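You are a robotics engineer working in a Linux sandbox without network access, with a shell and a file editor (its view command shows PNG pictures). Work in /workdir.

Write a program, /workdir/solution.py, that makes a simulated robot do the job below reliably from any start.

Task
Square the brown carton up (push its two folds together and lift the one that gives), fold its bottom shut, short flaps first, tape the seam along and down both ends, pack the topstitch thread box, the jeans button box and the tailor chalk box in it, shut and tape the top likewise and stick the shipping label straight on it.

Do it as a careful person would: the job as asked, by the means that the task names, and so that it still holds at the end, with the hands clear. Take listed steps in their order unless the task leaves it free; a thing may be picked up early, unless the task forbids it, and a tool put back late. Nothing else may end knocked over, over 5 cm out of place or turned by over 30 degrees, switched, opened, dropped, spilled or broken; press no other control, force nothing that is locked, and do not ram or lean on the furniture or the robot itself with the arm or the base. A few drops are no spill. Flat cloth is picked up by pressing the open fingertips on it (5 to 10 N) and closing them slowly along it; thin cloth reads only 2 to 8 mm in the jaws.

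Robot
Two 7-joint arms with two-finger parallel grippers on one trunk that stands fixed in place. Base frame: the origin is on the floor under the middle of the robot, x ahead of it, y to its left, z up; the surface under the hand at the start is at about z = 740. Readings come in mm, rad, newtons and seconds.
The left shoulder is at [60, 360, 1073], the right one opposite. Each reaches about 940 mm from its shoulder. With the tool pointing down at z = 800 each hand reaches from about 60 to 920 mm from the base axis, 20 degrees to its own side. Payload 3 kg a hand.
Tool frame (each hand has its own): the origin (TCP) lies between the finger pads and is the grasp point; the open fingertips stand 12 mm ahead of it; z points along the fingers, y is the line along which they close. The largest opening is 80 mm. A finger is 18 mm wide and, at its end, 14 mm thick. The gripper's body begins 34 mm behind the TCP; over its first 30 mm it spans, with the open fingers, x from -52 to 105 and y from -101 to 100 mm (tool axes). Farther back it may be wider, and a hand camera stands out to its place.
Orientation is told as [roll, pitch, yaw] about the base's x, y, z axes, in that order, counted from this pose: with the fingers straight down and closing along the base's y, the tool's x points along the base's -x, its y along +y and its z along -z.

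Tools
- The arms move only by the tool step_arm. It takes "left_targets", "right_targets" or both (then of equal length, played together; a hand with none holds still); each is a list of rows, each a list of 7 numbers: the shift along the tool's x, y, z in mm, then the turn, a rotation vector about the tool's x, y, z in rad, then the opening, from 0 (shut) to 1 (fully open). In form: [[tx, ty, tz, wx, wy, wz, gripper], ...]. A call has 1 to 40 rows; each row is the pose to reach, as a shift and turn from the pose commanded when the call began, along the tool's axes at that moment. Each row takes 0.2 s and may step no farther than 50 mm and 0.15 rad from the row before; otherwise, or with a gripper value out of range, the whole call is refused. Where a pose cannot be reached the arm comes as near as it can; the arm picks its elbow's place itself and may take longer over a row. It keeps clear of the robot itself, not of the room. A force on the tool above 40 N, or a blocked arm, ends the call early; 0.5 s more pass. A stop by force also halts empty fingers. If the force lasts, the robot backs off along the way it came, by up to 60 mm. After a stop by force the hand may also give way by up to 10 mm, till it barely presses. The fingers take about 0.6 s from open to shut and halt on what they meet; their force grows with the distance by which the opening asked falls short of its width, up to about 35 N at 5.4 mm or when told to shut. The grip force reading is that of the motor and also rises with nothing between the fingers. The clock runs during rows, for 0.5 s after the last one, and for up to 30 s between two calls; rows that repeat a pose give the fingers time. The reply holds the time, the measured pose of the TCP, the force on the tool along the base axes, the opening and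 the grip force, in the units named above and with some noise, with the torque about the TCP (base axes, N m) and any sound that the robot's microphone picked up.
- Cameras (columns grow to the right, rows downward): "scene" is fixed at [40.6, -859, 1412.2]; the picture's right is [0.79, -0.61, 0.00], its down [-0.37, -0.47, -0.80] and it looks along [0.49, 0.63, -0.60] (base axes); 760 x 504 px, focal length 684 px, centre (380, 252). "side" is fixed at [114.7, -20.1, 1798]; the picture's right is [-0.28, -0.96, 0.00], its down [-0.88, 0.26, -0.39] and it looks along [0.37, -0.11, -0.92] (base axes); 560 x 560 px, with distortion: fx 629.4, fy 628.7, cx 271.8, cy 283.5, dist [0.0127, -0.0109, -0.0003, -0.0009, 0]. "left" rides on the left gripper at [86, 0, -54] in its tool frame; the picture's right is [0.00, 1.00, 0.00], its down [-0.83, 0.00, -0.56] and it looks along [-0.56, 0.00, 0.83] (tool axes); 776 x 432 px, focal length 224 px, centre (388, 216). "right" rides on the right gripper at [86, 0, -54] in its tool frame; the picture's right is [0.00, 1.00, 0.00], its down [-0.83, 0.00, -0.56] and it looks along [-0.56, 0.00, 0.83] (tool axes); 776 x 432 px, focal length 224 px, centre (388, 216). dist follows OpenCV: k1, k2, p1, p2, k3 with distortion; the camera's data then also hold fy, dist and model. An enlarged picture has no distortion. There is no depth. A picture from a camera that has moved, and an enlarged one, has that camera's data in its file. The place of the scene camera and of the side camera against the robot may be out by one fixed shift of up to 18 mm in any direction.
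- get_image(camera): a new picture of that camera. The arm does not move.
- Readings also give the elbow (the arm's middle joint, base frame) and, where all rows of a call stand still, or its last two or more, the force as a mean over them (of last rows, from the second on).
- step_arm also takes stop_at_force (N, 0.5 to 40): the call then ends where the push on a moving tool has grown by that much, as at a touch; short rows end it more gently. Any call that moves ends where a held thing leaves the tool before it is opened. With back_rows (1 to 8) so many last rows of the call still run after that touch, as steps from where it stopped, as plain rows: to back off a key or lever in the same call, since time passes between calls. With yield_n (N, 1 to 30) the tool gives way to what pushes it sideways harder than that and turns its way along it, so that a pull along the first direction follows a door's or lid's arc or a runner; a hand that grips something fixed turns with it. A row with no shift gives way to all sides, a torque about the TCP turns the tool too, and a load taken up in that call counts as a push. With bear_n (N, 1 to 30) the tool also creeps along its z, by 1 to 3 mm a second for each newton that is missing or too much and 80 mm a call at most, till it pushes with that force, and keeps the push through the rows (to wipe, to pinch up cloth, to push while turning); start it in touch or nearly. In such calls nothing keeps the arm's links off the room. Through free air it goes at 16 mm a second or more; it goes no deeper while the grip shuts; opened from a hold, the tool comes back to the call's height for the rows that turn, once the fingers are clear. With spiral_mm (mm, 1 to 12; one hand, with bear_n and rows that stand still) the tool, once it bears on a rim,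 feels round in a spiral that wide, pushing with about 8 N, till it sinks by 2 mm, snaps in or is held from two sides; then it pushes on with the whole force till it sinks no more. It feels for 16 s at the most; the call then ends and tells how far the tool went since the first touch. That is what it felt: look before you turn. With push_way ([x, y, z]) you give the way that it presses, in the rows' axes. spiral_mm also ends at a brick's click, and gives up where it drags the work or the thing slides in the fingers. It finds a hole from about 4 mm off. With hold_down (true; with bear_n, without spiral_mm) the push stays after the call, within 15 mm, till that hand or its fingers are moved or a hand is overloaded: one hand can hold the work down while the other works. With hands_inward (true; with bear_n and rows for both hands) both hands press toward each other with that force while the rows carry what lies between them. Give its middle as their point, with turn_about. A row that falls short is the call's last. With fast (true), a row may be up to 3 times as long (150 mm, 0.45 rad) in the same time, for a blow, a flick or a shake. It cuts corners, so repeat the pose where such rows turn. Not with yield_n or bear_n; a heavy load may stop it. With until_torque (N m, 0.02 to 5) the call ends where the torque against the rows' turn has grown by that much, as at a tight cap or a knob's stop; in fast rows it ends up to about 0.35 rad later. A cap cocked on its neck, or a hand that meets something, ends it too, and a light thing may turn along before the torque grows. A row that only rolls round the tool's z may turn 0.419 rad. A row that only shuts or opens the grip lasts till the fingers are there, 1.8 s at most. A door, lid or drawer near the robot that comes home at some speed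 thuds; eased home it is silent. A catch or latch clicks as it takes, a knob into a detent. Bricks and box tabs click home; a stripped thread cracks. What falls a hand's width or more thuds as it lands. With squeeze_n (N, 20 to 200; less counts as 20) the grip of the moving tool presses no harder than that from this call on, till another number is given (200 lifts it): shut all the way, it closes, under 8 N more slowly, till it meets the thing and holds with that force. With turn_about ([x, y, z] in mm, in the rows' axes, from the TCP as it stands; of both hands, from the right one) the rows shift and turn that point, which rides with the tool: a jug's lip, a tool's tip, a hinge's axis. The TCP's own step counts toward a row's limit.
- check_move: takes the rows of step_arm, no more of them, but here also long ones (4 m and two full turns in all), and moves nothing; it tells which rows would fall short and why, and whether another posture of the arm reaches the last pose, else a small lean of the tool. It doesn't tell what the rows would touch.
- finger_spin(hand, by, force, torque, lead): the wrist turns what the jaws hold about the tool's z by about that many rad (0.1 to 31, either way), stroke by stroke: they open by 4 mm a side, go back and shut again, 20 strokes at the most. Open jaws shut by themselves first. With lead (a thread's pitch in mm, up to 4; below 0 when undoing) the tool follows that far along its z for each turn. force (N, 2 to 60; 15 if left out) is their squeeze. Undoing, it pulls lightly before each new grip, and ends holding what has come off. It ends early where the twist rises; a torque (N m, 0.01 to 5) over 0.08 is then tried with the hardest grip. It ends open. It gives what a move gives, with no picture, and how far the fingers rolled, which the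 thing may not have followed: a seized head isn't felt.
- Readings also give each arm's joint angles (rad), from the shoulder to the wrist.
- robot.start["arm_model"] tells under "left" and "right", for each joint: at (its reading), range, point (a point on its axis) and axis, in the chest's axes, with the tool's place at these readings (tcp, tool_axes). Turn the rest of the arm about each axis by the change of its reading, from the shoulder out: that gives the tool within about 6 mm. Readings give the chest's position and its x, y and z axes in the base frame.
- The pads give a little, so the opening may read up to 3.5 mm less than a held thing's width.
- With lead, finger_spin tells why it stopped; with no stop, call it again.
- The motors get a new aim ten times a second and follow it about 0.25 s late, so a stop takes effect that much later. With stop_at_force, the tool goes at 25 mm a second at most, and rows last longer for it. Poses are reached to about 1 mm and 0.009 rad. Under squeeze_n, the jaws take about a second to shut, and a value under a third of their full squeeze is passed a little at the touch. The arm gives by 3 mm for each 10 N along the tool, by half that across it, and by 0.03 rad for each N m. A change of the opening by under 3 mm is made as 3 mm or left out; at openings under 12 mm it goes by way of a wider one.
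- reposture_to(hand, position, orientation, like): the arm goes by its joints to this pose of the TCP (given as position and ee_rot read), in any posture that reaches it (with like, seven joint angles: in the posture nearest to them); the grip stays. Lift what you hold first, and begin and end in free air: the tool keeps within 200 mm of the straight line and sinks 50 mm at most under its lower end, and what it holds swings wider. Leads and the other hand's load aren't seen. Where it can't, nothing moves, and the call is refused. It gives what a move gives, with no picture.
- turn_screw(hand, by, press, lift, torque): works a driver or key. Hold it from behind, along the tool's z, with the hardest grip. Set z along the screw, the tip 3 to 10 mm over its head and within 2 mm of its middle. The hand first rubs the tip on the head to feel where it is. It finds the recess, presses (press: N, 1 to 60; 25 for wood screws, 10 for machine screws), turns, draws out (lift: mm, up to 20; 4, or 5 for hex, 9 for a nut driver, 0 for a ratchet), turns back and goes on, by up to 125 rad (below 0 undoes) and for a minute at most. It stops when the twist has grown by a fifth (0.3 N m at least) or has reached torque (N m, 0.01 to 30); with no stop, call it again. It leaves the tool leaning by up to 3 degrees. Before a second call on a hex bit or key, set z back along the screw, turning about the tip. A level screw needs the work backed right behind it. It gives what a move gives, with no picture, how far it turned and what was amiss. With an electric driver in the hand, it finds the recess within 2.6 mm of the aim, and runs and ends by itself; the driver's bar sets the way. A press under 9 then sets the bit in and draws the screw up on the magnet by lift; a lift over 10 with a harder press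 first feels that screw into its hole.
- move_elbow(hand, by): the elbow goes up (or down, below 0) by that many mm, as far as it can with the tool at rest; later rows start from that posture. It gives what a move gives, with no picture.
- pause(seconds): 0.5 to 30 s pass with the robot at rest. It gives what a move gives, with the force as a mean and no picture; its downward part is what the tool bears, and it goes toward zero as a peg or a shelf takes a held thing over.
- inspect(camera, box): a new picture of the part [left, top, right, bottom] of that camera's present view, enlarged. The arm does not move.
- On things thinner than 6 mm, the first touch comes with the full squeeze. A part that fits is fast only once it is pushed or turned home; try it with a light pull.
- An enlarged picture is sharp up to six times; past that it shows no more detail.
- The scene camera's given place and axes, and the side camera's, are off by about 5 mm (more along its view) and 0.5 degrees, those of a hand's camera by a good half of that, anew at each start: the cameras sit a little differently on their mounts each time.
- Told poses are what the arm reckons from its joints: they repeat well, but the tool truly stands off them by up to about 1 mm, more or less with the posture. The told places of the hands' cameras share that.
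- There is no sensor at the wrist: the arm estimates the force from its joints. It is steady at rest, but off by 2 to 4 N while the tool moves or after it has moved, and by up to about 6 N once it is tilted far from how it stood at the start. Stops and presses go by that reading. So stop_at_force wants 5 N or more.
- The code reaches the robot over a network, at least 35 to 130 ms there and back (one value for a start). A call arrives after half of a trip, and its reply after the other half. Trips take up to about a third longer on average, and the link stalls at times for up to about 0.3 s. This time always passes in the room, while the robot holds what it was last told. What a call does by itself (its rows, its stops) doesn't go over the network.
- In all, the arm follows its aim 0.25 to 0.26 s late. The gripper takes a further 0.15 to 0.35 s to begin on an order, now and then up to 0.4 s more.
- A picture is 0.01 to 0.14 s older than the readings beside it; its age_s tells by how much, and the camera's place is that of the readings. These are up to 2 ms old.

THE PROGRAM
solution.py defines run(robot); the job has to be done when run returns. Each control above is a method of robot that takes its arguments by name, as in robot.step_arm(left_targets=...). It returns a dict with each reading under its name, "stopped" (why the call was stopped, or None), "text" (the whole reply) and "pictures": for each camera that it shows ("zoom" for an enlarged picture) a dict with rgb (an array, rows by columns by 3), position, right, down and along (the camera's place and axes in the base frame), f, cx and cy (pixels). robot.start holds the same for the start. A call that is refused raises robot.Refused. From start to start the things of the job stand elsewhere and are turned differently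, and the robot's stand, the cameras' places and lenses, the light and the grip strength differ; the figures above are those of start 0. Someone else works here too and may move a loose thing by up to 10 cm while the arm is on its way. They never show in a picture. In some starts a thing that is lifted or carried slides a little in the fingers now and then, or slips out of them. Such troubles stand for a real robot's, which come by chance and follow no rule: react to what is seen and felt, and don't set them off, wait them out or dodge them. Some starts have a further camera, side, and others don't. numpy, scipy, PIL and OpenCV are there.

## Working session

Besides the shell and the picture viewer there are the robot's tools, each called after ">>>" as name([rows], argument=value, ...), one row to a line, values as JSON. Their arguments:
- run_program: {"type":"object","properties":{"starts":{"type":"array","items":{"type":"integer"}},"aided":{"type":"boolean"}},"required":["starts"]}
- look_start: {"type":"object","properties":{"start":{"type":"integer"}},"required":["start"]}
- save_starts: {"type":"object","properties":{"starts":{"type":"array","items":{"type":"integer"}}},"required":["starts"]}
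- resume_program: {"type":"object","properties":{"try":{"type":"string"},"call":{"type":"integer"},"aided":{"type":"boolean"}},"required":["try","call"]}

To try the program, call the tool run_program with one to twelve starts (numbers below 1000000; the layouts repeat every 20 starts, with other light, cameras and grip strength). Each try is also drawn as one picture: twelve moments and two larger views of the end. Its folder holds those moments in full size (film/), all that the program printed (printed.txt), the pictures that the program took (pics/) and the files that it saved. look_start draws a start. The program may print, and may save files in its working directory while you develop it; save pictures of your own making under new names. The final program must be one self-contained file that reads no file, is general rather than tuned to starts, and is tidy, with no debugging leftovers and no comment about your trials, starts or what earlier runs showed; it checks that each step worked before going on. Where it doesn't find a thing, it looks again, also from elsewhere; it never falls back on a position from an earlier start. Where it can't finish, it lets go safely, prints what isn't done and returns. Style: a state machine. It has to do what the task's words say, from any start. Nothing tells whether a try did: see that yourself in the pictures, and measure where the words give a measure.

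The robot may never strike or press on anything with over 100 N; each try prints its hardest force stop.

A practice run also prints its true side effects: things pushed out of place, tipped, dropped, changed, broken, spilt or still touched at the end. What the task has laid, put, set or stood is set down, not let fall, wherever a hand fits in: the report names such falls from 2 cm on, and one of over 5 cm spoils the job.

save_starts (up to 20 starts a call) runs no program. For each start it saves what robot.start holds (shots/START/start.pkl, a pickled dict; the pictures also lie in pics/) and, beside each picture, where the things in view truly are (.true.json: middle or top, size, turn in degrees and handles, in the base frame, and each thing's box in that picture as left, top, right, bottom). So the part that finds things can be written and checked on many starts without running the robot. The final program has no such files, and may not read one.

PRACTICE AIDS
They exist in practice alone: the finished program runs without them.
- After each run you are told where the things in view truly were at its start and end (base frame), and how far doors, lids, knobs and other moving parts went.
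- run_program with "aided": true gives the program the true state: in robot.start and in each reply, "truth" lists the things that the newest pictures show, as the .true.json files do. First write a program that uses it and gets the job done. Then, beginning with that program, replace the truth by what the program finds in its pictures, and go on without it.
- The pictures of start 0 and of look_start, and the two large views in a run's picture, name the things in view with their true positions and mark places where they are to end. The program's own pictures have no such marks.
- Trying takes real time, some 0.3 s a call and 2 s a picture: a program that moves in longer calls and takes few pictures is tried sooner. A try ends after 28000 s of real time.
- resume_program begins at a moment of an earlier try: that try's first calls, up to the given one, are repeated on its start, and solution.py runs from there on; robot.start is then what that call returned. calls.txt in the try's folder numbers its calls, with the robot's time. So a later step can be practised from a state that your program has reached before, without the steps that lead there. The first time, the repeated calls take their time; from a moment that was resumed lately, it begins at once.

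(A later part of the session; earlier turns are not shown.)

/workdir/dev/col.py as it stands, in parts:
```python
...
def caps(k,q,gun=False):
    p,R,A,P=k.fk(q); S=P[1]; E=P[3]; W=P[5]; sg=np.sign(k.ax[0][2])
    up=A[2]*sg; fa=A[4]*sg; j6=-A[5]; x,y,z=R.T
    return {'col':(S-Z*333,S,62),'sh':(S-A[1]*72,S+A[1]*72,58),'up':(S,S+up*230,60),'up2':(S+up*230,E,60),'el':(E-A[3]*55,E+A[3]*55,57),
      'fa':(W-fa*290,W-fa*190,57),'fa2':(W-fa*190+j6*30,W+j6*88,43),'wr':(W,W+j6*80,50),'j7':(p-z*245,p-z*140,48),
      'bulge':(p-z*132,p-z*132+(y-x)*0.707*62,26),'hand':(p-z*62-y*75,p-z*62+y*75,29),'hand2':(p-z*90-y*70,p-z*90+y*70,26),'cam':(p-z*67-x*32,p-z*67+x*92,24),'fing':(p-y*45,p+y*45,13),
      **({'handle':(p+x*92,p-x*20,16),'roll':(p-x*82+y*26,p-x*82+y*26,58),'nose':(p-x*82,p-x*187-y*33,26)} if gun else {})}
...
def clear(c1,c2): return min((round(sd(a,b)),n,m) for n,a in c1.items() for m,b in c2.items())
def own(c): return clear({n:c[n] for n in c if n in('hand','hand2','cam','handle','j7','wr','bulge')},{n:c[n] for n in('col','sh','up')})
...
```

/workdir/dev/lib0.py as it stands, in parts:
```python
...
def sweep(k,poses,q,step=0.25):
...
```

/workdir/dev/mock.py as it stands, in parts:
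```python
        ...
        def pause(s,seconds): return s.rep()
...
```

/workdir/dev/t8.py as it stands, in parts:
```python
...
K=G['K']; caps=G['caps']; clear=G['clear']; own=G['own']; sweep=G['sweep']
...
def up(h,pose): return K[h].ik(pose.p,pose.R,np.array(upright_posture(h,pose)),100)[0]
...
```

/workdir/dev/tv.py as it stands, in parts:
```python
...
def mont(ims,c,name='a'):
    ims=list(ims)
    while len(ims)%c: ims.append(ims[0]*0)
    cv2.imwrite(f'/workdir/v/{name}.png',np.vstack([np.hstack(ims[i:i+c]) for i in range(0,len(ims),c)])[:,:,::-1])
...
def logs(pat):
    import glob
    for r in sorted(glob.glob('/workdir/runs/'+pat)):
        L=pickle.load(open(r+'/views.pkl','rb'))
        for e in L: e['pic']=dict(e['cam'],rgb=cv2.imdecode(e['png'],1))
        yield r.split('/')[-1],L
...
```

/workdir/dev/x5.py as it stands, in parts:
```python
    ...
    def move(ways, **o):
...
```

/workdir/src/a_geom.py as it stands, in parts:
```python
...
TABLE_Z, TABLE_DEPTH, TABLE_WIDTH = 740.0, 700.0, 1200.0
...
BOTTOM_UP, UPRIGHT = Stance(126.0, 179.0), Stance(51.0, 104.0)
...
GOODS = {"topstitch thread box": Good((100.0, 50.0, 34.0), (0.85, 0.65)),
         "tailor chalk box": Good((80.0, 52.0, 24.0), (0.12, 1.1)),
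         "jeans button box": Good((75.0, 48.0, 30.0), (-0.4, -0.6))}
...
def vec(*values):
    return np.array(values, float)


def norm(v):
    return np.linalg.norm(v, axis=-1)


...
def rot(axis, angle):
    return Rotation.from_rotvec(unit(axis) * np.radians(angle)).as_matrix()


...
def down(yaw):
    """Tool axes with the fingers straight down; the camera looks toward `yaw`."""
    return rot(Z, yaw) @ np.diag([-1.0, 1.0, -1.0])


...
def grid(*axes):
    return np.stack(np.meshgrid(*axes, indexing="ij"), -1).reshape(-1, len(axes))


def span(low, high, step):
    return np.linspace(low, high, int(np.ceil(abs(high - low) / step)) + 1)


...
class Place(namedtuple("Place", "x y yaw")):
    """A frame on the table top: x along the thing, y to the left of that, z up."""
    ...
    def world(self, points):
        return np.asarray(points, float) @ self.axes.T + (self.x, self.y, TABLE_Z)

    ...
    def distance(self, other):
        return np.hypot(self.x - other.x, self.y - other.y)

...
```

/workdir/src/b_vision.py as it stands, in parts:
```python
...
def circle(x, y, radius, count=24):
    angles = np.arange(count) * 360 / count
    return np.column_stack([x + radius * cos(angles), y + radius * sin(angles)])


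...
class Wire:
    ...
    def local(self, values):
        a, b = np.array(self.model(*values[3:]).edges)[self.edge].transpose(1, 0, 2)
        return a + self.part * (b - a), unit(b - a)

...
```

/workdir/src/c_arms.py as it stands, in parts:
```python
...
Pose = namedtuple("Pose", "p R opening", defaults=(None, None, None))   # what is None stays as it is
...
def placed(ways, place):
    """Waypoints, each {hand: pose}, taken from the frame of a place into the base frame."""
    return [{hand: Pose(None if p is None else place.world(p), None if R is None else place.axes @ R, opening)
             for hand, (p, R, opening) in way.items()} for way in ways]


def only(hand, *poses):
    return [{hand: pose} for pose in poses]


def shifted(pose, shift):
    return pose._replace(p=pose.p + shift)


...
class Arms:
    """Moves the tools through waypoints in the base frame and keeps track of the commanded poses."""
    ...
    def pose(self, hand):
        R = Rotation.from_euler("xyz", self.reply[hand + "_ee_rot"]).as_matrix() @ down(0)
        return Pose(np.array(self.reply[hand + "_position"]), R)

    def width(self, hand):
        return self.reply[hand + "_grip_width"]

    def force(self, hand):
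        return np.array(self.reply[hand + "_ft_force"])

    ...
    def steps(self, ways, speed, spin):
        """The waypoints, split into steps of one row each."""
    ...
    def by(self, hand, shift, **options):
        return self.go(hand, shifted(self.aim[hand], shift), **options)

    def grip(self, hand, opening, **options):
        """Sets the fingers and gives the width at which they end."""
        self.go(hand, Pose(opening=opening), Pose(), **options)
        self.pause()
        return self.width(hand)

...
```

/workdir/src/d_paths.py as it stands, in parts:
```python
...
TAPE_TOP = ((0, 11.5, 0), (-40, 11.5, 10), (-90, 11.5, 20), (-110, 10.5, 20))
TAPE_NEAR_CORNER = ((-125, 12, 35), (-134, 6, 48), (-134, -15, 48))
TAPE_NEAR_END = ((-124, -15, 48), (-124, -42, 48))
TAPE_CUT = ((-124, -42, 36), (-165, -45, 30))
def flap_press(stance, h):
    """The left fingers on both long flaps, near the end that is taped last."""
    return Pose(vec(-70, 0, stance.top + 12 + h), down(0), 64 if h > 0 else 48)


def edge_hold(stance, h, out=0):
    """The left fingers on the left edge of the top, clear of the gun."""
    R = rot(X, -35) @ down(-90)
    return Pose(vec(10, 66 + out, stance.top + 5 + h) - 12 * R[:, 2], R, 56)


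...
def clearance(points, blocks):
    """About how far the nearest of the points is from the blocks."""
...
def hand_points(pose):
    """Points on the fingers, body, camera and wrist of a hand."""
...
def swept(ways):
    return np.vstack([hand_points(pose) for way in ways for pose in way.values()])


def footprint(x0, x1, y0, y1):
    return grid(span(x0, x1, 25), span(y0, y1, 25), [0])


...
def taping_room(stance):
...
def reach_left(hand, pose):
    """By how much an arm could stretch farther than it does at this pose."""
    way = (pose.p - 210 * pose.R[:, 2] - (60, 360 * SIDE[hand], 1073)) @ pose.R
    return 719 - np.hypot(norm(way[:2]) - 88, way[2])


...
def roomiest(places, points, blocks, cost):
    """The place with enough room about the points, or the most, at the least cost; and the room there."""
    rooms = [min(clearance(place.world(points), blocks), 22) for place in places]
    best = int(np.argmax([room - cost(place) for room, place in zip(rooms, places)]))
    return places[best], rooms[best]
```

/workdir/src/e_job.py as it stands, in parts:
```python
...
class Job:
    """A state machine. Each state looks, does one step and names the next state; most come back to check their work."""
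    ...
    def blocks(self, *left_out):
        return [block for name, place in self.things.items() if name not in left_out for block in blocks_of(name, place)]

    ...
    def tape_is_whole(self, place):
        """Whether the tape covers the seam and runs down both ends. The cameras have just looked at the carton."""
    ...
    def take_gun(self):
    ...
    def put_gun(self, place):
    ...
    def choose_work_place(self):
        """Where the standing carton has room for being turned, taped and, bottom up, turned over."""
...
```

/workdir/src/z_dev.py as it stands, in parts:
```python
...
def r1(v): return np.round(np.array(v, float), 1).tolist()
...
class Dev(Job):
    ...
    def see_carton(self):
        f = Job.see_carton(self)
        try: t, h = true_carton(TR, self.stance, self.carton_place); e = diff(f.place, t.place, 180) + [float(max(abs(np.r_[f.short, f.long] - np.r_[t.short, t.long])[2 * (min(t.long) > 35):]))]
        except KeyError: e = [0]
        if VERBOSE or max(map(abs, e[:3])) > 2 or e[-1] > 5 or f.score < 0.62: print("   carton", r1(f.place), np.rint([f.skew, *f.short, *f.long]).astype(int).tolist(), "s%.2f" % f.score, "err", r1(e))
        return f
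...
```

>>> resume_program(try="067_start18", call=121, aided=true)

```text
start 18: the program ran to its end; ended at 350 s after 76 calls; force stops 0; side effects: kit gun is still touched; picture: runs/068_start18/film.png
truly, at the start (base frame, mm): brown carton middle [346.0, -50.0, 742.0], turned -87.0 degrees; topstitch thread box middle [487.0, 326.0, 757.0], turned 90.0 degrees; brown carton inside top [301.0, -53.0, 818.0], turned -87.0 degrees; jeans button box middle [377.0, 271.0, 755.0], turned -122.0 degrees; tailor chalk box middle [394.0, 134.0, 752.0], turned 82.0 degrees; shipping label middle [596.0, 195.0, 815.0], turned -79.0 degrees; carton leaflet middle [733.0, -147.0, 873.0], turned -94.0 degrees; brown carton back top flap middle [442.0, -195.0, 751.0], turned to 0.0 degrees (shut 90.0, open 0.0); label feeder middle [621.0, 200.0, 777.0], turned -79.0 degrees; brown carton front top flap middle [435.0, -46.0, 742.0], turned to 0.0 degrees (shut 90.0, open 0.0); brown carton left top flap middle [429.0, -11.0, 748.0], turned to 0.0 degrees (shut 90.0, open 0.0); brown carton back wall middle [354.0, -200.0, 751.0], turned to 178.0 degrees (shut 90.0, open 0.0); brown carton left wall middle [344.0, -15.0, 748.0], turned to 2.0 degrees (shut 90.0, open 0.0)
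truly, at the end (base frame, mm): brown carton middle [443.0, -216.0, 866.0], turned -169.0 degrees; topstitch thread box middle [487.0, 326.0, 757.0], turned 90.0 degrees; brown carton inside top [457.0, -291.0, 911.0], turned -169.0 degrees; jeans button box middle [377.0, 271.0, 755.0], turned -122.0 degrees; tailor chalk box middle [394.0, 134.0, 752.0], turned 82.0 degrees; shipping label middle [596.0, 195.0, 815.0], turned -79.0 degrees; red tape gun middle [481.0, -435.0, 1147.0], turned 77.0 degrees; brown carton front bottom flap middle [448.0, -246.0, 940.0], turned to 53.4 degrees (shut 90.0, open 0.0); brown carton right bottom flap middle [386.0, -304.0, 909.0], turned to 96.7 degrees (shut 90.0, open 0.0); brown carton left bottom flap middle [531.0, -278.0, 910.0], turned to 94.9 degrees (shut 90.0, open 0.0); brown carton back bottom flap middle [469.0, -336.0, 940.0], turned to 52.8 degrees (shut 90.0, open 0.0); brown carton right wall middle [349.0, -312.0, 866.0], turned to 91.0 degrees (shut 90.0, open 0.0); brown carton left wall middle [568.0, -270.0, 866.0], turned to 91.0 degrees (shut 90.0, open 0.0); brown carton front top flap middle [443.0, -215.0, 778.0], turned to -0.5 degrees (shut 90.0, open 0.0); brown carton back wall middle [475.0, -366.0, 866.0], turned to 89.0 degrees (shut 90.0, open 0.0); brown carton right top flap middle [349.0, -312.0, 782.0], turned to 0.0 degrees (shut 90.0, open 0.0)
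truly, parts that move: brown carton back top flap turns from 90 (shut) to 0 (open) degrees: 0 at the start, -0.1 to 1.3 on the way, 0.1 at the end; brown carton front top flap turns from 90 (shut) to 0 (open) degrees: 0 at the start, -1.2 to 0.5 on the way, -0.5 at the end; brown carton left top flap turns from 90 (shut) to 0 (open) degrees: 0 at the start, 0 to 0 on the way, 0 at the end; brown carton back wall turns from 90 (shut) to 0 (open) degrees: 178 at the start, 45 to 178 on the way, 89 at the end; brown carton left wall turns from 90 (shut) to 0 (open) degrees: 2 at the start, 2 to 135 on the way, 91 at the end; brown carton back bottom flap turns from 90 (shut) to 0 (open) degrees: 0 at the start, -2 to 90.5 on the way, 52.8 at the end; brown carton left bottom flap turns from 90 (shut) to 0 (open) degrees: 0 at the start, 0 to 161.2 on the way, 94.9 at the end; brown carton front bottom flap turns from 90 (shut) to 0 (open) degrees: 0 at the start, 0 to 90.5 on the way, 53.4 at the end
   carton [470.3, -297.0, 18.8] [3, 97, 93, 51, 50] s0.77 err [-0.7, 0.5, 0.3, 1.0]
   close gun [508.7, -625.5, 5.0] err [0.7, 0.5, 0.0]
0 c [-44.6, 17.8, 11.5] h [46.4, -0.2, -9.5] w 22.0 13 [-1.6, 0.0, -4.8]
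1 c [-43.9, 17.1, 16.2] h [45.0, -0.3, -13.5] w 22.0 19 [0.4, 0.5, -5.8]
2 c [-43.0, 17.5, 16.5] h [45.3, -0.1, -13.4] w 22.0 109 [-4.2, -0.5, -6.1]
3 c [-43.4, 17.2, 16.8] h [44.8, 0.1, -13.8] w 22.0 108 [-3.1, 0.3, -4.4]
4 c [-43.0, 17.6, 16.8] h [45.2, 0.1, -14.1] w 22.0 108 [-0.4, 2.1, -3.6]
5 c [-43.9, 18.4, 17.0] h [45.3, -0.2, -13.2] w 22.3 108 [0.4, 0.3, -3.1]
6 c [-44.2, 17.9, 16.5] h [44.9, -1.5, -13.3] w 22.3 108 [1.1, 0.7, -2.6]
   wall [123,1,136] [4,0,2] [-1,1,10]
7 c [-44.1, 17.0, 17.1] h [44.2, -0.2, -13.1] w 22.0 108 [-3.5, -0.3, -4.1]
   top [60,0,191] [0,0,0] -2 22
8 c [-44.3, 17.3, 16.8] h [44.3, -0.6, -13.5] w 22.0 108 [-4.9, 0.2, -1.1]
   near [-90,1,189] [-2,0,3]
9 c [-44.5, 17.3, 15.8] h [45.2, 0.0, -12.6] w 22.0 101 [-4.5, 1.0, -4.4]
10 c [-46.6, 15.1, 16.4] h [43.6, 2.2, -12.5] w 22.7 102 [-5.2, 0.4, -4.4]
11 c [-46.6, 14.3, 16.2] h [43.4, 2.9, -12.2] w 23.0 102 [-4.8, 0.6, -4.5]
12 c [-47.1, 13.9, 16.4] h [43.6, 3.1, -11.9] w 23.0 102 [-5.2, -0.5, -4.1]
   down [-122,1,136] [-2,0,0] [-1,2,19] 23
13 c [-46.5, 13.8, 16.0] h [43.7, 2.3, -11.9] w 23.0 105 [-2.4, 0.6, -5.4]
14 c [-46.7, 15.0, 15.5] h [44.0, 2.0, -11.8] w 22.7 105 [-2.7, -0.3, -5.3]
15 c [-45.7, 17.4, 14.8] h [44.0, -0.1, -11.7] w 22.0 106 [-3.3, 0.6, -5.4]
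END t=350 calls=197 fails=[]
```

```bash
cd /workdir; dev/mont -r 068 -c 2 r00 r01 r02 r04 r07 r12
```

```text
/workdir/runs/068_start18 6
```

View /workdir/v/a.png

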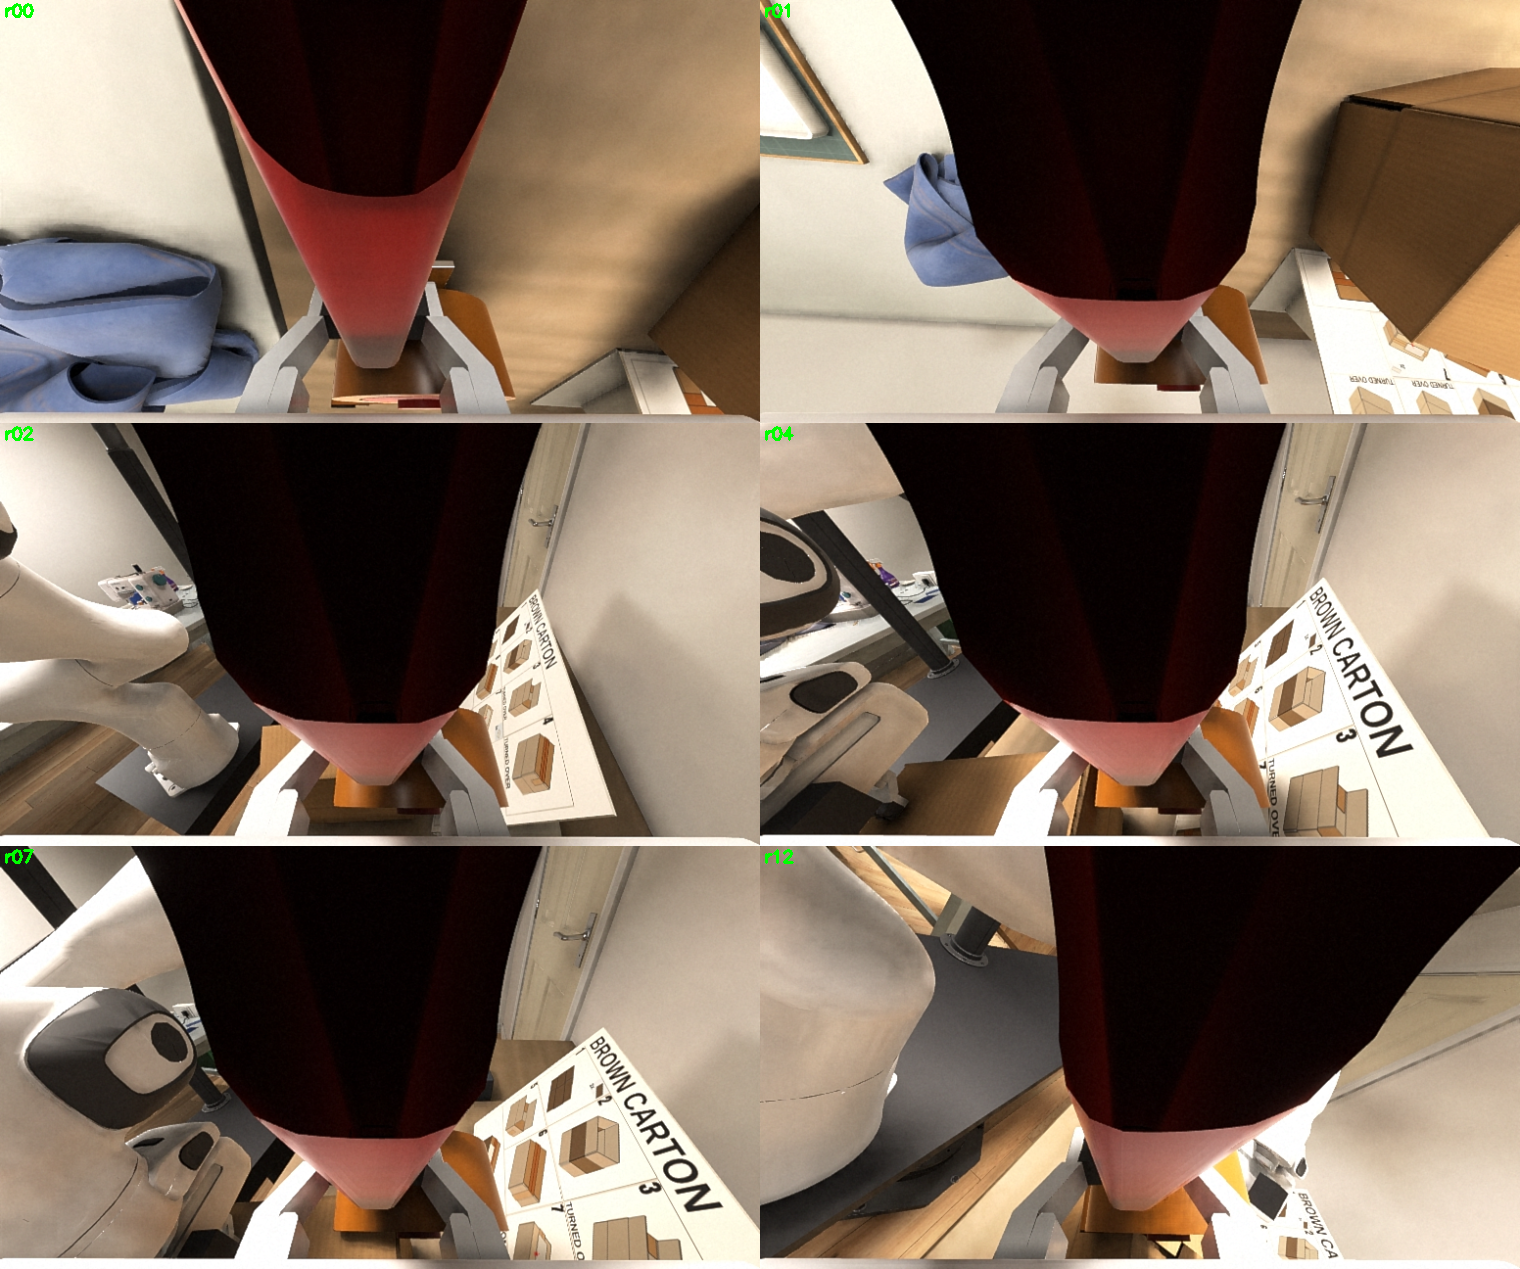

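```bash
cd /workdir; python3 - <<'E'
exec(open('dev/tv.py').read())
ims=[]
for r,L in logs('067_start[02]'):
    for e in L:
        if e['state']=='tape' and e['hand']=='right' and e['n'] in (187,232,205,250):
            im=e['pic']['rgb']; ims.append(cv2.resize(im,(500,int(500*im.shape[0]/im.shape[1])))[:450]); print(r,e['n'],im.shape)
h=min(i.shape[0] for i in ims); mont([i[:h] for i in ims],2)
E
```

```text
067_start0 187 (432, 776, 3)
067_start0 232 (432, 776, 3)
067_start2 205 (432, 776, 3)
067_start2 250 (432, 776, 3)
```

View /workdir/v/a.png

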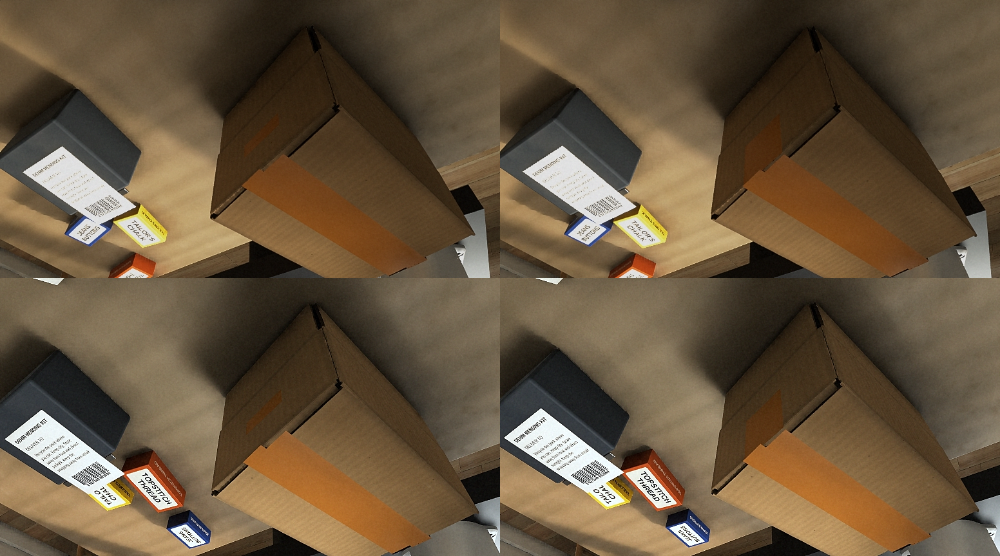

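```bash
cd /workdir; grep -n -E "rip|snap|wall|top \[|near \[|down \[" runs/062_start7/printed.txt | cut -c1-200 | head -40; grep -n -A45 "def run_tape" runs/062_start7/solution.py | head -70; grep -n "^TAPE_" -A1 runs/062_start7/solution.py | head -20
```

```text
12:   [150] ['heard: rip']
13:   [150] wall [125.7, 0.6, 136.5] [3.6, 2.1, -6.1] [0.3, 1.9, 7.9]
14:   [151] ['heard: rip, rip']
15:   [151] top [58.2, 0.1, 193.0] [1.9, 2.6, 0.3] [0.3, 0.4, 7.7]
16:   [152] ['heard: rip']
17:   [154] ['heard: rip, rip, rip, rip, rip']
18:   [155] near [-89.4, -0.3, 192.6] [0.2, 1.9, 0.2]
19:   [156] ['heard: rip, rip']
20:   [159] ['heard: rip, rip']
21:   [159] down [-128.7, 0.2, 138.6] [-4.0, 1.3, -6.1] [-4.3, -1.1, 20.8]
22:   [160] ['heard: snap']
65:   [335] wall [125.8, 0.9, 61.0] [4.4, 5.1, -7.0] [-0.8, 4.0, 10.4]
66:   [336] ['heard: rip, rip']
67:   [336] top [58.1, 1.3, 119.0] [1.5, 3.1, 3.8] [0.2, 2.7, 9.4]
68:   [339] ['heard: rip, rip, rip, rip, rip, rip']
69:   [340] near [-85.1, -0.3, 118.5] [1.6, 3.0, 5.1]
70:   [343] ['the right upper arm leant on something, up to 6 N', 'heard: rip']
71:   [344] down [-127.8, -0.6, 60.1] [-5.1, 1.3, -4.9] [-5.9, 6.1, 23.4]
72:   [345] ['heard: snap']
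1296:    def run_tape(self, place):
1297-        arms, stance, fix = self.arms, self.stance, np.zeros(3)
1298-
1299-        def gun(*stops):
1300-            return placed([{"right": shifted(gun_way(stance, *stop)["right"], fix)} for stop in stops], place)
1301-
1302-        def left(*poses):
1303-            return placed(only("left", *poses), place)
1304-
1305-        def roller():
1306-            p, R, _ = arms.pose("right")
1307-            return place.local(p + R @ ROLLER)
1308-
1309-        arms.move(gun((90, 60, -10, -170)), speed=125, spin=23)
1310-        arms.move(gun((90, 28 - stance.top, -10, -170)), speed=125)
1311-        arms.pause()
1312-        if not arms.move(gun((90, -stance.top, -10, -170)), speed=10, stop_at_force=5):
1313-            raise Setback("the roller did not feel the table")
1314-        self.note("table touch", roller(), arms.force("right"))
1315-        arms.move(gun((90, 60, -10, -170)), speed=125)
1316-        arms.move(left(flap_press(stance, 110), flap_press(stance, 50)))
1317-        arms.move(left(flap_press(stance, 6)), speed=30)
1318-        arms.move(left(flap_press(stance, -5)), speed=15)
1319-        arms.move(gun((140, 60, -10, -150), (140, 40, -10), TAPE_START), speed=100)
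1320-        arms.pause()
1321-        self.note("start", roller(), arms.force("right"), arms.force("left"))
1322-        arms.heard = ""
1323-        arms.move(gun(TAPE_FAR_END[0]), speed=10)
1324-        self.note("wall", roller(), arms.force("right"), arms.force("left"))
1325-        arms.move(gun(*TAPE_FAR_END[1:]), speed=20)
1326-        self.note("top", roller(), arms.force("right"), arms.force("left"))
1327-        arms.by("left", 40 * Z, speed=50)
1328-        arms.move(left(shifted(flap_press(stance, 55), 170 * Y), edge_hold(stance, 70, 110)))
1329-        arms.move(gun(*TAPE_TOP), speed=30, spin=11)
1330-        self.note("near", roller(), arms.force("right"))
1331-        arms.move(left(edge_hold(stance, 60, 30), edge_hold(stance, 8)), speed=80)
1332-        arms.move(left(edge_hold(stance, -11)), speed=15)
1333-        arms.move(gun(*TAPE_NEAR_END), speed=20, spin=14)
1334-        self.note("down", roller(), arms.force("right"), arms.force("left"))
1335-        arms.move(gun(*TAPE_CUT), speed=20, spin=9)
1336-        self.taped = "rip" in arms.heard and "snap" in arms.heard
1337-        arms.move([{**left(edge_hold(stance, 30))[0], **gun((-165, 40, 30))[0]}], speed=75)
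1338-        arms.move([{**left(edge_hold(stance, 110, 120))[0], **gun((-60, 80, 10, -150))[0]}], speed=150)
1339-
1340-    # ------------------------------------------------------------ states: turning over and packing
1341-
725:TAPE_START = (135, -42, -10)
726:TAPE_FAR_END = ((121, -42, -10), (121, -6, -10), (124, 6, -10), (123, 17, -10), (116, 19, -10), (107, 17, -10),
727-                (104, 11, -10), (60, 11, -10))
728:TAPE_TOP = ((0, 11, 0), (-40, 11, 10), (-90, 11, 20))
729:TAPE_NEAR_END = ((-110, 10, 20), (-125, 12, 35), (-134, 6, 48), (-134, -15, 48), (-124, -15, 48), (-124, -40, 48))
730:TAPE_CUT = ((-124, -40, 36), (-165, -45, 30))
731-
```

```bash
cd /workdir; ls runs | tail -12; for r in 031 033 034 035 044 045; do echo == $r; grep -h -E "rip|snap" runs/${r}_*/printed.txt | cut -c1-170 | head -14; done
```

```text
065_start7
066_start0
066_start11
066_start14
066_start18
066_start2
066_start5
067_start0
067_start14
067_start18
067_start2
068_start18
== 031
  [3] ['heard: rip']
  [5] ['heard: rip']
  [7] ['heard: rip']
  [13] ['heard: rip']
  [17] ['heard: rip']
  [19] ['heard: rip']
  [21] ['heard: rip']
  [30] ['heard: rip']
  [32] ['heard: rip, rip']
  [34] ['heard: rip, rip']
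== 033
  [6] ['heard: rip']
  [12] ['heard: rip']
== 034
  [6] ['heard: rip']
  [18] ['heard: rip']
  [24] ['heard: rip']
== 035
  [5] ['heard: rip']
  [6] ['heard: rip, rip']
  [10] ['heard: snap']
== 044
  [30] ['heard: rip, rip, rip']
  [43] ['heard: rip']
  [45] ['heard: snap']
  [49] ['heard: rip']
  [50] ['heard: snap']
== 045
  [2] ['heard: rip']
  [4] ['heard: rip, rip']
  [10] ['heard: rip, rip, rip, rip, rip, rip']
  [16] ['heard: rip']
  [17] ['heard: rip, rip']
  [19] ['heard: snap']
```

```bash
cd /workdir; cat dev/t23.py; sed -n 1,80p dev/t8.py; cat dev/sub | head -30
```

```text
exec(open('/workdir/dev/t8.py').read().split('for W in')[0]); exec(open('/workdir/src/e_job.py').read())
LAY={s:{k:Place(*map(float,v)) for k,v in l.items()} for s,l in pickle.load(open('data/lay.pkl','rb')).items()}
for s,l in LAY.items():
  j=Job.__new__(Job); j.table=l['table']; j.things={k:v for k,v in l.items() if k not in('table','flat','gun')}; j.gun_home=l['gun']; out=[]
  for st in (BOTTOM_UP,UPRIGHT):
    j.stance=st
    if st==UPRIGHT: [j.things.pop(n) for n in GOODS]
    j.choose_work_place(); W=j.work_place
    g=placed([{'right':Pose(vec(30,-330,230),down(-10))}],W)[0]['right']
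    w=[{'left':flap_press(st,110),**gun_way(st,*TAPE_APPROACH[0])},{'left':flap_press(st,-5)}]+[gun_way(st,*t) for t in TAPE_APPROACH[1:]+TAPE_FAR_END[::3]+TAPE_FAR_END[-1:]]
    w+=only('left',shifted(flap_press(st,55),170*Y),edge_hold(st,70,110))+[gun_way(st,*t) for t in TAPE_TOP]+[{'left':edge_hold(st,-11)}]+[gun_way(st,*t) for t in TAPE_NEAR_CORNER+TAPE_NEAR_END+TAPE_CUT]+[gun_way(st,-165,40,30),gun_way(st,-60, 80, 10, -150)]
    w=placed(w,W); q={'left':up('left',w[0]['left']),'right':up('right',g)}; bad=[]; far=999
    for i,way in enumerate(w):
        for h,p in way.items():
            ok,m,Q=sweep(K[h],[(p.p,p.R)],q[h]); q[h]=Q[-1]; far=min(far,reach_left(h,p))
            if not ok: bad.append((i,h[0],round(reach_left(h,p))))
    out+=[np.round(W).tolist(),round(clearance(W.world(taping_room(st)),j.blocks())),round(far),bad[:2]]
  print(s%20,*out)
import pickle,sys
G={}; exec(open('/workdir/dev/col.py').read(),G)
for f in ('a_geom','b_vision','c_arms','d_paths'): exec(open(f'/workdir/src/{f}.py').read())
K=G['K']; caps=G['caps']; clear=G['clear']; own=G['own']; sweep=G['sweep']
def follow(ways,q0,gun=False):
    q=dict(q0); res=dict(ok=True,m=(9,0),arm=(999,),own=(999,))
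    for i,w in enumerate(ways):
        for h,p in w.items():
            ok,m,Q=sweep(K[h],[(p.p,p.R)],q[h]); q[h]=Q[-1]; res['ok']&=ok
            if i: res['m']=min(res['m'],(float(m[0]),h[0]+str(m[1])))
        c={h:caps(K[h],q[h],gun and h=='right') for h in q}
        if i and len(c)==2: res['arm']=min(res['arm'],clear(c['left'],c['right']))
        for h in c: res['own']=min(res['own'],own(c[h]))
    return '%s m%s arm%s own%s'%('ok' if res['ok'] else 'NO',res['m'],res['arm'],res['own'][:2])
def up(h,pose): return K[h].ik(pose.p,pose.R,np.array(upright_posture(h,pose)),100)[0]
for W in [Place(490,-272,18),Place(460,-272,18),Place(570,-270,18),Place(490,-330,18),Place(490,-220,18),Place(490,-272,30),Place(450,-272,30),Place(450,-300,40),Place(430,-300,40),Place(430,-250,40),Place(490,-272,40)]:
    print(tuple(W))
    for st in (BOTTOM_UP,UPRIGHT):
        g=placed([{'right':Pose(vec(30,-330,230),down(-10))}],W)[0]['right']
        w=[{'left':flap_press(st,-4),**gun_way(st,140,60,-10,-150)},gun_way(st,*TAPE_START)]+[gun_way(st,*t) for t in TAPE_FAR_END[::3]+TAPE_FAR_END[-1:]]
        w+=[{'left':edge_hold(st,80,140)}]+[gun_way(st,*t) for t in TAPE_TOP]+[{'left':edge_hold(st,-11)}]+[gun_way(st,*t) for t in TAPE_NEAR_END+TAPE_CUT]+[gun_way(st,-165,40,30)]
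        w=placed(w,W); print('  tape',follow(w,{'left':up('left',w[0]['left']),'right':up('right',g)},True))
    w=placed([long_flap_way(UPRIGHT,-42,120,40),long_flap_way(UPRIGHT,-42,0,30),long_flap_way(UPRIGHT,97),long_flap_way(BOTTOM_UP,0,80,40),long_flap_way(BOTTOM_UP,97)],W); print('  long',follow(w,{h:up(h,w[0][h]) for h in HANDS}))
    w=placed([clamp_way(QUARTERS[0].start+Z*90,0,0,130)]+quarter_turn(QUARTERS[0])+quarter_turn(QUARTERS[1]),W); print('  turn',follow(w,{h:np.array(CLAMP_POSTURES[h]) for h in HANDS}))
#!/usr/bin/env python3
# sub file  (stdin: blocks "<<<<\nold\n====\nnew\n>>>>"), each old must match exactly once
import sys,re
t=sys.stdin.read(); f=None
for m in re.finditer(r'^@@ (?:src/)?(\w+)(?:\.py)?$|^<<<<\n(.*?)^====\n(.*?)^>>>>$',t,re.S|re.M):
    if m.group(1): f='/workdir/src/'+m.group(1)+'.py'; continue
    s=open(f).read(); old,new=m.group(2),m.group(3)
    if '\n....\n' in old:
        a,b=old.split('\n....\n'); 
        if s.count(a)!=1: print('FAIL start',s.count(a),a[:70]); continue
        i=s.index(a); j=s.find(b,i+len(a))
        if j<0: print('FAIL end',b[:70]); continue
        s=s[:i]+new+s[j+len(b):]
    else:
        if s.count(old)!=1: old,new=old[:-1],new[:-1]
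        if s.count(old)!=1: print('FAIL',s.count(old),old[:70]); continue
        s=s.replace(old,new)
    open(f,'w').write(s)
```

```bash
cd /workdir; dev/sub <<'E'
@@ d_paths
<<<<
ROLLER = vec(-187, -33.5, 0)            # the tape gun's roller, in the frame of the tool that holds it
GUN_GRIP = Pose(vec(-48, -15.5, 29), down(0), 44)
====
ROLLER, HANDLE_END = vec(139, -49, 29), vec(-151, -15.5, 29)    # in the frame of the tape gun
# The hand leans so that the end of the handle lies under the camera, which keeps the gun from sagging in the jaws.
GUN_GRIP = Pose(vec(-38, -15.5, 29), down(0) @ rot(Y, -17), 44)
>>>>
<<<<
def gun_way(stance, x, h, lean, y=0):
....
    return {"right": Pose(vec(x, y, stance.top + h) - R @ ROLLER, R)}
====
def gun_frame(stance, x, h, lean, y=0):
    """The gun with its roller at x and at h over the top. The handle leans toward the near end by `lean`."""
    R = rot(Y, -lean) @ np.column_stack([-Z, X, -Y])
    return Pose(vec(x, y, stance.top + h) - R @ ROLLER, R)


def gun_way(stance, stop, grip=GUN_GRIP):
    p, R, _ = gun_frame(stance, *stop)
    return {"right": Pose(p + R @ grip.p, R @ grip.R)}
>>>>
<<<<
TAPE_APPROACH = ((40, 60, -10, -170), (110, 50, -10, -60), (134, 25, -10), (134, -42, -10))
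TAPE_FAR_END = ((121, -42, -10), (121, -6, -10), (124, 6, -10), (123, 17, -10), (116, 19, -10), (107, 17, -10),
====
TAPE_APPROACH = ((-30, 50, 0, -190), (110, 50, -10, -60), (134, 25, -10), (134, -42, -10))
TAPE_FAR_END = ((120, -42, -10), (119, -6, -10), (123, 6, -10), (123, 17, -10), (116, 19, -10), (107, 17, -10),
>>>>
<<<<
    guns = [gun_way(stance, *stop) for stop in (*TAPE_APPROACH, TAPE_NEAR_CORNER[1], TAPE_CUT[-1])]
....
    points = [swept(guns)] + [outline_of_gun @ way["right"].R.T + way["right"].p for way in guns]
====
    stops = (*TAPE_APPROACH, TAPE_NEAR_CORNER[1], TAPE_CUT[-1])
    outline_of_gun = np.vstack([np.insert(circle(34, 10.5, 56, 12), 2, 29, 1), HANDLE_END])
    points = [swept([gun_way(stance, stop) for stop in stops])]
    points += [outline_of_gun @ R.T + p for p, R, _ in (gun_frame(stance, *stop) for stop in stops)]
>>>>
<<<<
    ways = placed([gun_way(stance, *stop) for stop in TAPE_APPROACH] + only("left", flap_press(stance, 110)), place)
    gun = placed([gun_way(stance, *TAPE_NEAR_CORNER[1])], place)[0]["right"]
====
    ways = placed([gun_way(stance, stop) for stop in TAPE_APPROACH] + only("left", flap_press(stance, 110)), place)
    gun = gun_frame(stance, *TAPE_NEAR_CORNER[1])
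>>>>
<<<<
norm((gun.p + 104 * gun.R[:, 0])[:2] - (90, -325)) > 98
====
norm(place.world(gun.p + gun.R @ HANDLE_END)[:2] - (90, -325)) > 98
>>>>
@@ e_job
<<<<
        hover = shifted(GUN_GRIP, 140 * Z)._replace(opening=80)
====
        hover = Pose(vec(-48, -15, 170), down(0), 80)
>>>>
<<<<
shifted(gun_way(stance, *stop)["right"], shift)
====
shifted(gun_way(stance, stop)["right"], shift)
>>>>
<<<<
            return place.local(p + R @ ROLLER)
====
            return place.local(p + R @ GUN_GRIP.R.T @ (ROLLER - GUN_GRIP.p))
>>>>
E
cat > dev/t23.py <<'E'
exec(open('/workdir/dev/t8.py').read().split('for W in')[0]); exec(open('/workdir/src/e_job.py').read())
LAY={s:{k:Place(*map(float,v)) for k,v in l.items()} for s,l in pickle.load(open('data/lay.pkl','rb')).items()}
def dense(ways,start):
    a=Arms.__new__(Arms); a.aim=start; return list(a.steps(ways,300,50))
for s,l in LAY.items():
  j=Job.__new__(Job); j.table=l['table']; j.things={k:v for k,v in l.items() if k not in('table','flat','gun')}; j.gun_home=l['gun']; out=[]
  places = [Place(j.table.x + x, max(j.table.y + y, -790), 5) for x, y in grid(span(180, 330, 15), (105, 125))]
  park,_=roomiest(places,np.vstack([footprint(-155, 155, -65, 65), hand_points(GUN_GRIP)]),j.blocks(),lambda place: 0.05 * place.distance(Place(500, -800, 0)))
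  for st in (BOTTOM_UP,UPRIGHT):
    j.stance=st
    if st==UPRIGHT: [j.things.pop(n) for n in GOODS]
    j.choose_work_place(); W=j.work_place; gw=lambda t:gun_way(st,t)
    g=placed(only('right',GUN_GRIP,shifted(GUN_GRIP,215*Z)),park)
    w=[{'left':flap_press(st,110),**gw(TAPE_APPROACH[0])},{'left':flap_press(st,-5)}]+[gw(t) for t in TAPE_APPROACH[1:]+TAPE_FAR_END[::3]+TAPE_FAR_END[-1:]]
    w+=only('left',shifted(flap_press(st,55),170*Y),edge_hold(st,70,110))+[gw(t) for t in TAPE_TOP]+[{'left':edge_hold(st,-11)}]+[gw(t) for t in TAPE_NEAR_CORNER+TAPE_NEAR_END+TAPE_CUT]+[gw((-165,40,30)),gw((-60, 80, 10, -150))]
    w=placed(w,W); dest=park if st==BOTTOM_UP else j.gun_home
    h=w[-1]['right'].p[2]-TABLE_Z-29
    w=dense(g[1:]+w+placed(only('right',shifted(GUN_GRIP,h*Z),GUN_GRIP),dest),{'left':w[0]['left']._replace(opening=80),'right':g[0]['right']})
    q={'left':up('left',w[0]['left']),'right':up('right',g[0]['right'])}; bad=[]; far=999; mm=(9,); arm=(999,); ow=(999,)
    for i,way in enumerate(w):
        for h,p in way.items():
            ok,m,Q=sweep(K[h],[(p.p,p.R)],q[h]); q[h]=Q[-1]; far=min(far,reach_left(h,p)); mm=min(mm,(round(float(m[0]),2),h[0],m[1],i))
            if not ok: bad.append((i,h[0],round(reach_left(h,p))))
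        c={h:caps(K[h],q[h],False) for h in q}; arm=min(arm,clear(c['left'],c['right'])[:1]); ow=min(ow,own(c['right'])[:1])
    out+=[np.round(W).astype(int).tolist(),round(clearance(W.world(taping_room(st)),j.blocks())),round(far),mm,arm[0],ow[0],bad[:2],'|']
  print(s%20,*out,flush=True)
E
time python3 dev/t23.py
```

```text
0 [450, -310, 18] 24 20 (0.18, 'r', np.int64(4), 60) 49 47 [] | [490, -270, 18] 59 53 (0.14, 'r', np.int64(4), 57) 60 50 [] |
1 [490, -270, 18] 29 37 (0.16, 'r', np.int64(4), 58) 55 43 [] | [490, -270, 18] 26 53 (0.13, 'r', np.int64(4), 57) 60 51 [] |
2 [490, -270, 18] 28 37 (0.16, 'r', np.int64(4), 58) 56 42 [] | [490, -270, 18] 75 53 (0.14, 'r', np.int64(4), 57) 60 50 [] |
3 [490, -270, 18] 56 37 (0.15, 'r', np.int64(4), 58) 46 49 [] | [490, -270, 18] 78 53 (0.13, 'r', np.int64(4), 57) 60 56 [] |
4 [490, -270, 18] 32 37 (0.16, 'r', np.int64(4), 58) 60 37 [] | [490, -270, 18] 68 53 (0.14, 'r', np.int64(4), 57) 60 46 [] |
5 [490, -270, 18] 36 37 (0.16, 'r', np.int64(4), 58) 52 46 [] | [480, -290, 18] 26 40 (0.16, 'r', np.int64(4), 57) 60 54 [] |
6 [490, -270, 18] 41 37 (0.16, 'r', np.int64(4), 58) 49 48 [] | [490, -270, 18] 33 53 (0.13, 'r', np.int64(4), 57) 60 56 [] |
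7 [490, -270, 18] 29 37 (0.16, 'r', np.int64(4), 58) 55 43 [] | [490, -270, 18] 33 53 (0.13, 'r', np.int64(4), 57) 60 51 [] |
8 [490, -270, 18] 32 37 (0.16, 'r', np.int64(4), 58) 57 42 [] | [490, -270, 18] 53 53 (0.14, 'r', np.int64(4), 57) 60 50 [] |
9 [490, -270, 18] 26 37 (0.16, 'r', np.int64(4), 58) 60 37 [] | [490, -270, 18] 100 53 (0.14, 'r', np.int64(4), 57) 60 45 [] |
10 [490, -270, 18] 71 37 (0.16, 'r', np.int64(4), 58) 49 48 [] | [490, -270, 18] 98 53 (0.13, 'r', np.int64(4), 57) 60 56 [] |
11 [490, -270, 18] 57 37 (0.16, 'r', np.int64(4), 58) 46 48 [] | [490, -270, 18] 33 53 (0.13, 'r', np.int64(4), 57) 60 56 [] |
12 [490, -270, 18] 32 37 (0.16, 'r', np.int64(4), 58) 49 48 [] | [490, -270, 18] 57 53 (0.13, 'r', np.int64(4), 57) 60 56 [] |
13 [490, -270, 18] 29 37 (0.16, 'r', np.int64(4), 58) 52 46 [] | [490, -270, 18] 84 53 (0.13, 'r', np.int64(4), 57) 60 53 [] |
14 [540, -260, 18] 32 21 (0.24, 'r', np.int64(4), 58) 30 98 [] | [540, -270, 18] 100 28 (0.25, 'r', np.int64(4), 57) 60 99 [] |
15 [490, -270, 18] 24 37 (0.16, 'r', np.int64(4), 58) 55 43 [] | [490, -270, 18] 78 53 (0.13, 'r', np.int64(4), 57) 60 51 [] |
16 [490, -270, 18] 55 37 (0.16, 'r', np.int64(4), 58) 48 48 [] | [490, -270, 18] 100 53 (0.13, 'r', np.int64(4), 57) 60 56 [] |
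18 [450, -310, 18] 30 20 (0.18, 'r', np.int64(4), 58) 32 48 [] | [410, -210, 40] 22 115 (0.13, 'l', np.int64(7), 42) 51 66 [] |
19 [490, -270, 18] 32 37 (0.16, 'r', np.int64(4), 58) 56 42 [] | [490, -270, 18] 42 53 (0.14, 'r', np.int64(4), 57) 60 50 [] |
real	0m38.092s
user	0m38.014s
sys	0m0.079s
```

```bash
cd /workdir; cat > dev/x6.py <<'E'

def experiment(job):
    a = job.arms; job.state = "tape"; st = job.stance
    place = job.see_carton().place
    gun = lambda *s: placed([gun_way(st, t) for t in s], place)
    left = lambda *p: placed(only("left", *p), place)
    def show(tag):
        a.pause(); t = a.truth.get("red tape gun"); p, R, _ = a.pose("right"); G = R @ GUN_GRIP.R.T
        rol = place.local(p + G @ (ROLLER - GUN_GRIP.p)) - st.top * Z
        print("\n", tag, r1(rol), "w", r1(a.width("right")), "F", r1((a.force("right") - W) @ place.axes), "T", np.round((a.reply["right_ft_torque"] - TQ) @ place.axes, 2)[1], "L", r1(a.force("left") @ place.axes),
              *((r1((t["centre"] - p) @ G + GUN_GRIP.p), r1((t["handles"][0] - p) @ G + GUN_GRIP.p)) if t else ()), end="")
    W = np.zeros(3); TQ = np.zeros(3)
    job.take_gun(); print("grip", a.reply["right_gripper_force"]); show("lift")
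    a.by("right", 170 * Z, speed=125); show("up")
    a.move(gun(TAPE_APPROACH[0]), speed=125, spin=23)
    a.move(left(flap_press(st, 110), flap_press(st, 50))); a.move(left(flap_press(st, 6)), speed=30); a.move(left(flap_press(st, -5)), speed=15)
    a.move(gun(*TAPE_APPROACH[1:]), speed=100); show("start"); W = a.force("right"); TQ = np.array(a.reply["right_ft_torque"])
    for x in (127, 125, 124, 123, 122, 121, 120, 119, 118):
        a.heard = ""; a.move(gun((x, -42, -10)), speed=10); show(x)
        if "rip" in a.heard: break
    x -= 1
    for h in (-34, -26, -18, -10, -4):
        a.move(gun((x, h, -10)), speed=20); show((x, h))
    a.move(gun(*TAPE_FAR_END[2:]), speed=20); show("top")
    a.by("left", 40 * Z, speed=50); a.move(left(shifted(flap_press(st, 55), 170 * Y), edge_hold(st, 70, 110)))
    a.move(gun(*TAPE_TOP[:-1]), speed=30, spin=11); show("near")
    a.move(left(edge_hold(st, 60, 30), edge_hold(st, 8)), speed=80); a.move(left(edge_hold(st, -11)), speed=15)
    a.move(gun(TAPE_TOP[-1], *TAPE_NEAR_CORNER), speed=20, spin=14); show("corner")
    for x in (-128, -126, -124):
        a.move(gun((x, -15, 48)), speed=10); show(x)
    for h in (-28, -42):
        a.move(gun((x, h, 48)), speed=20); show((x, h))
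    a.move(gun(*TAPE_CUT), speed=20, spin=9); show("cut")
    a.move([{**left(edge_hold(st, 30))[0], **gun((-165, 40, 30))[0]}], speed=75)
    a.move([{**left(edge_hold(st, 110, 120))[0], **gun((-60, 80, 10, -150))[0]}], speed=150)
    job.put_gun(job.gun_park); job.tape_laid = True
    print(job.tape_is_whole(job.see_carton().place))
E
dev/build resume=067_start18:121 exp=x6
```

```text
(no output)
```

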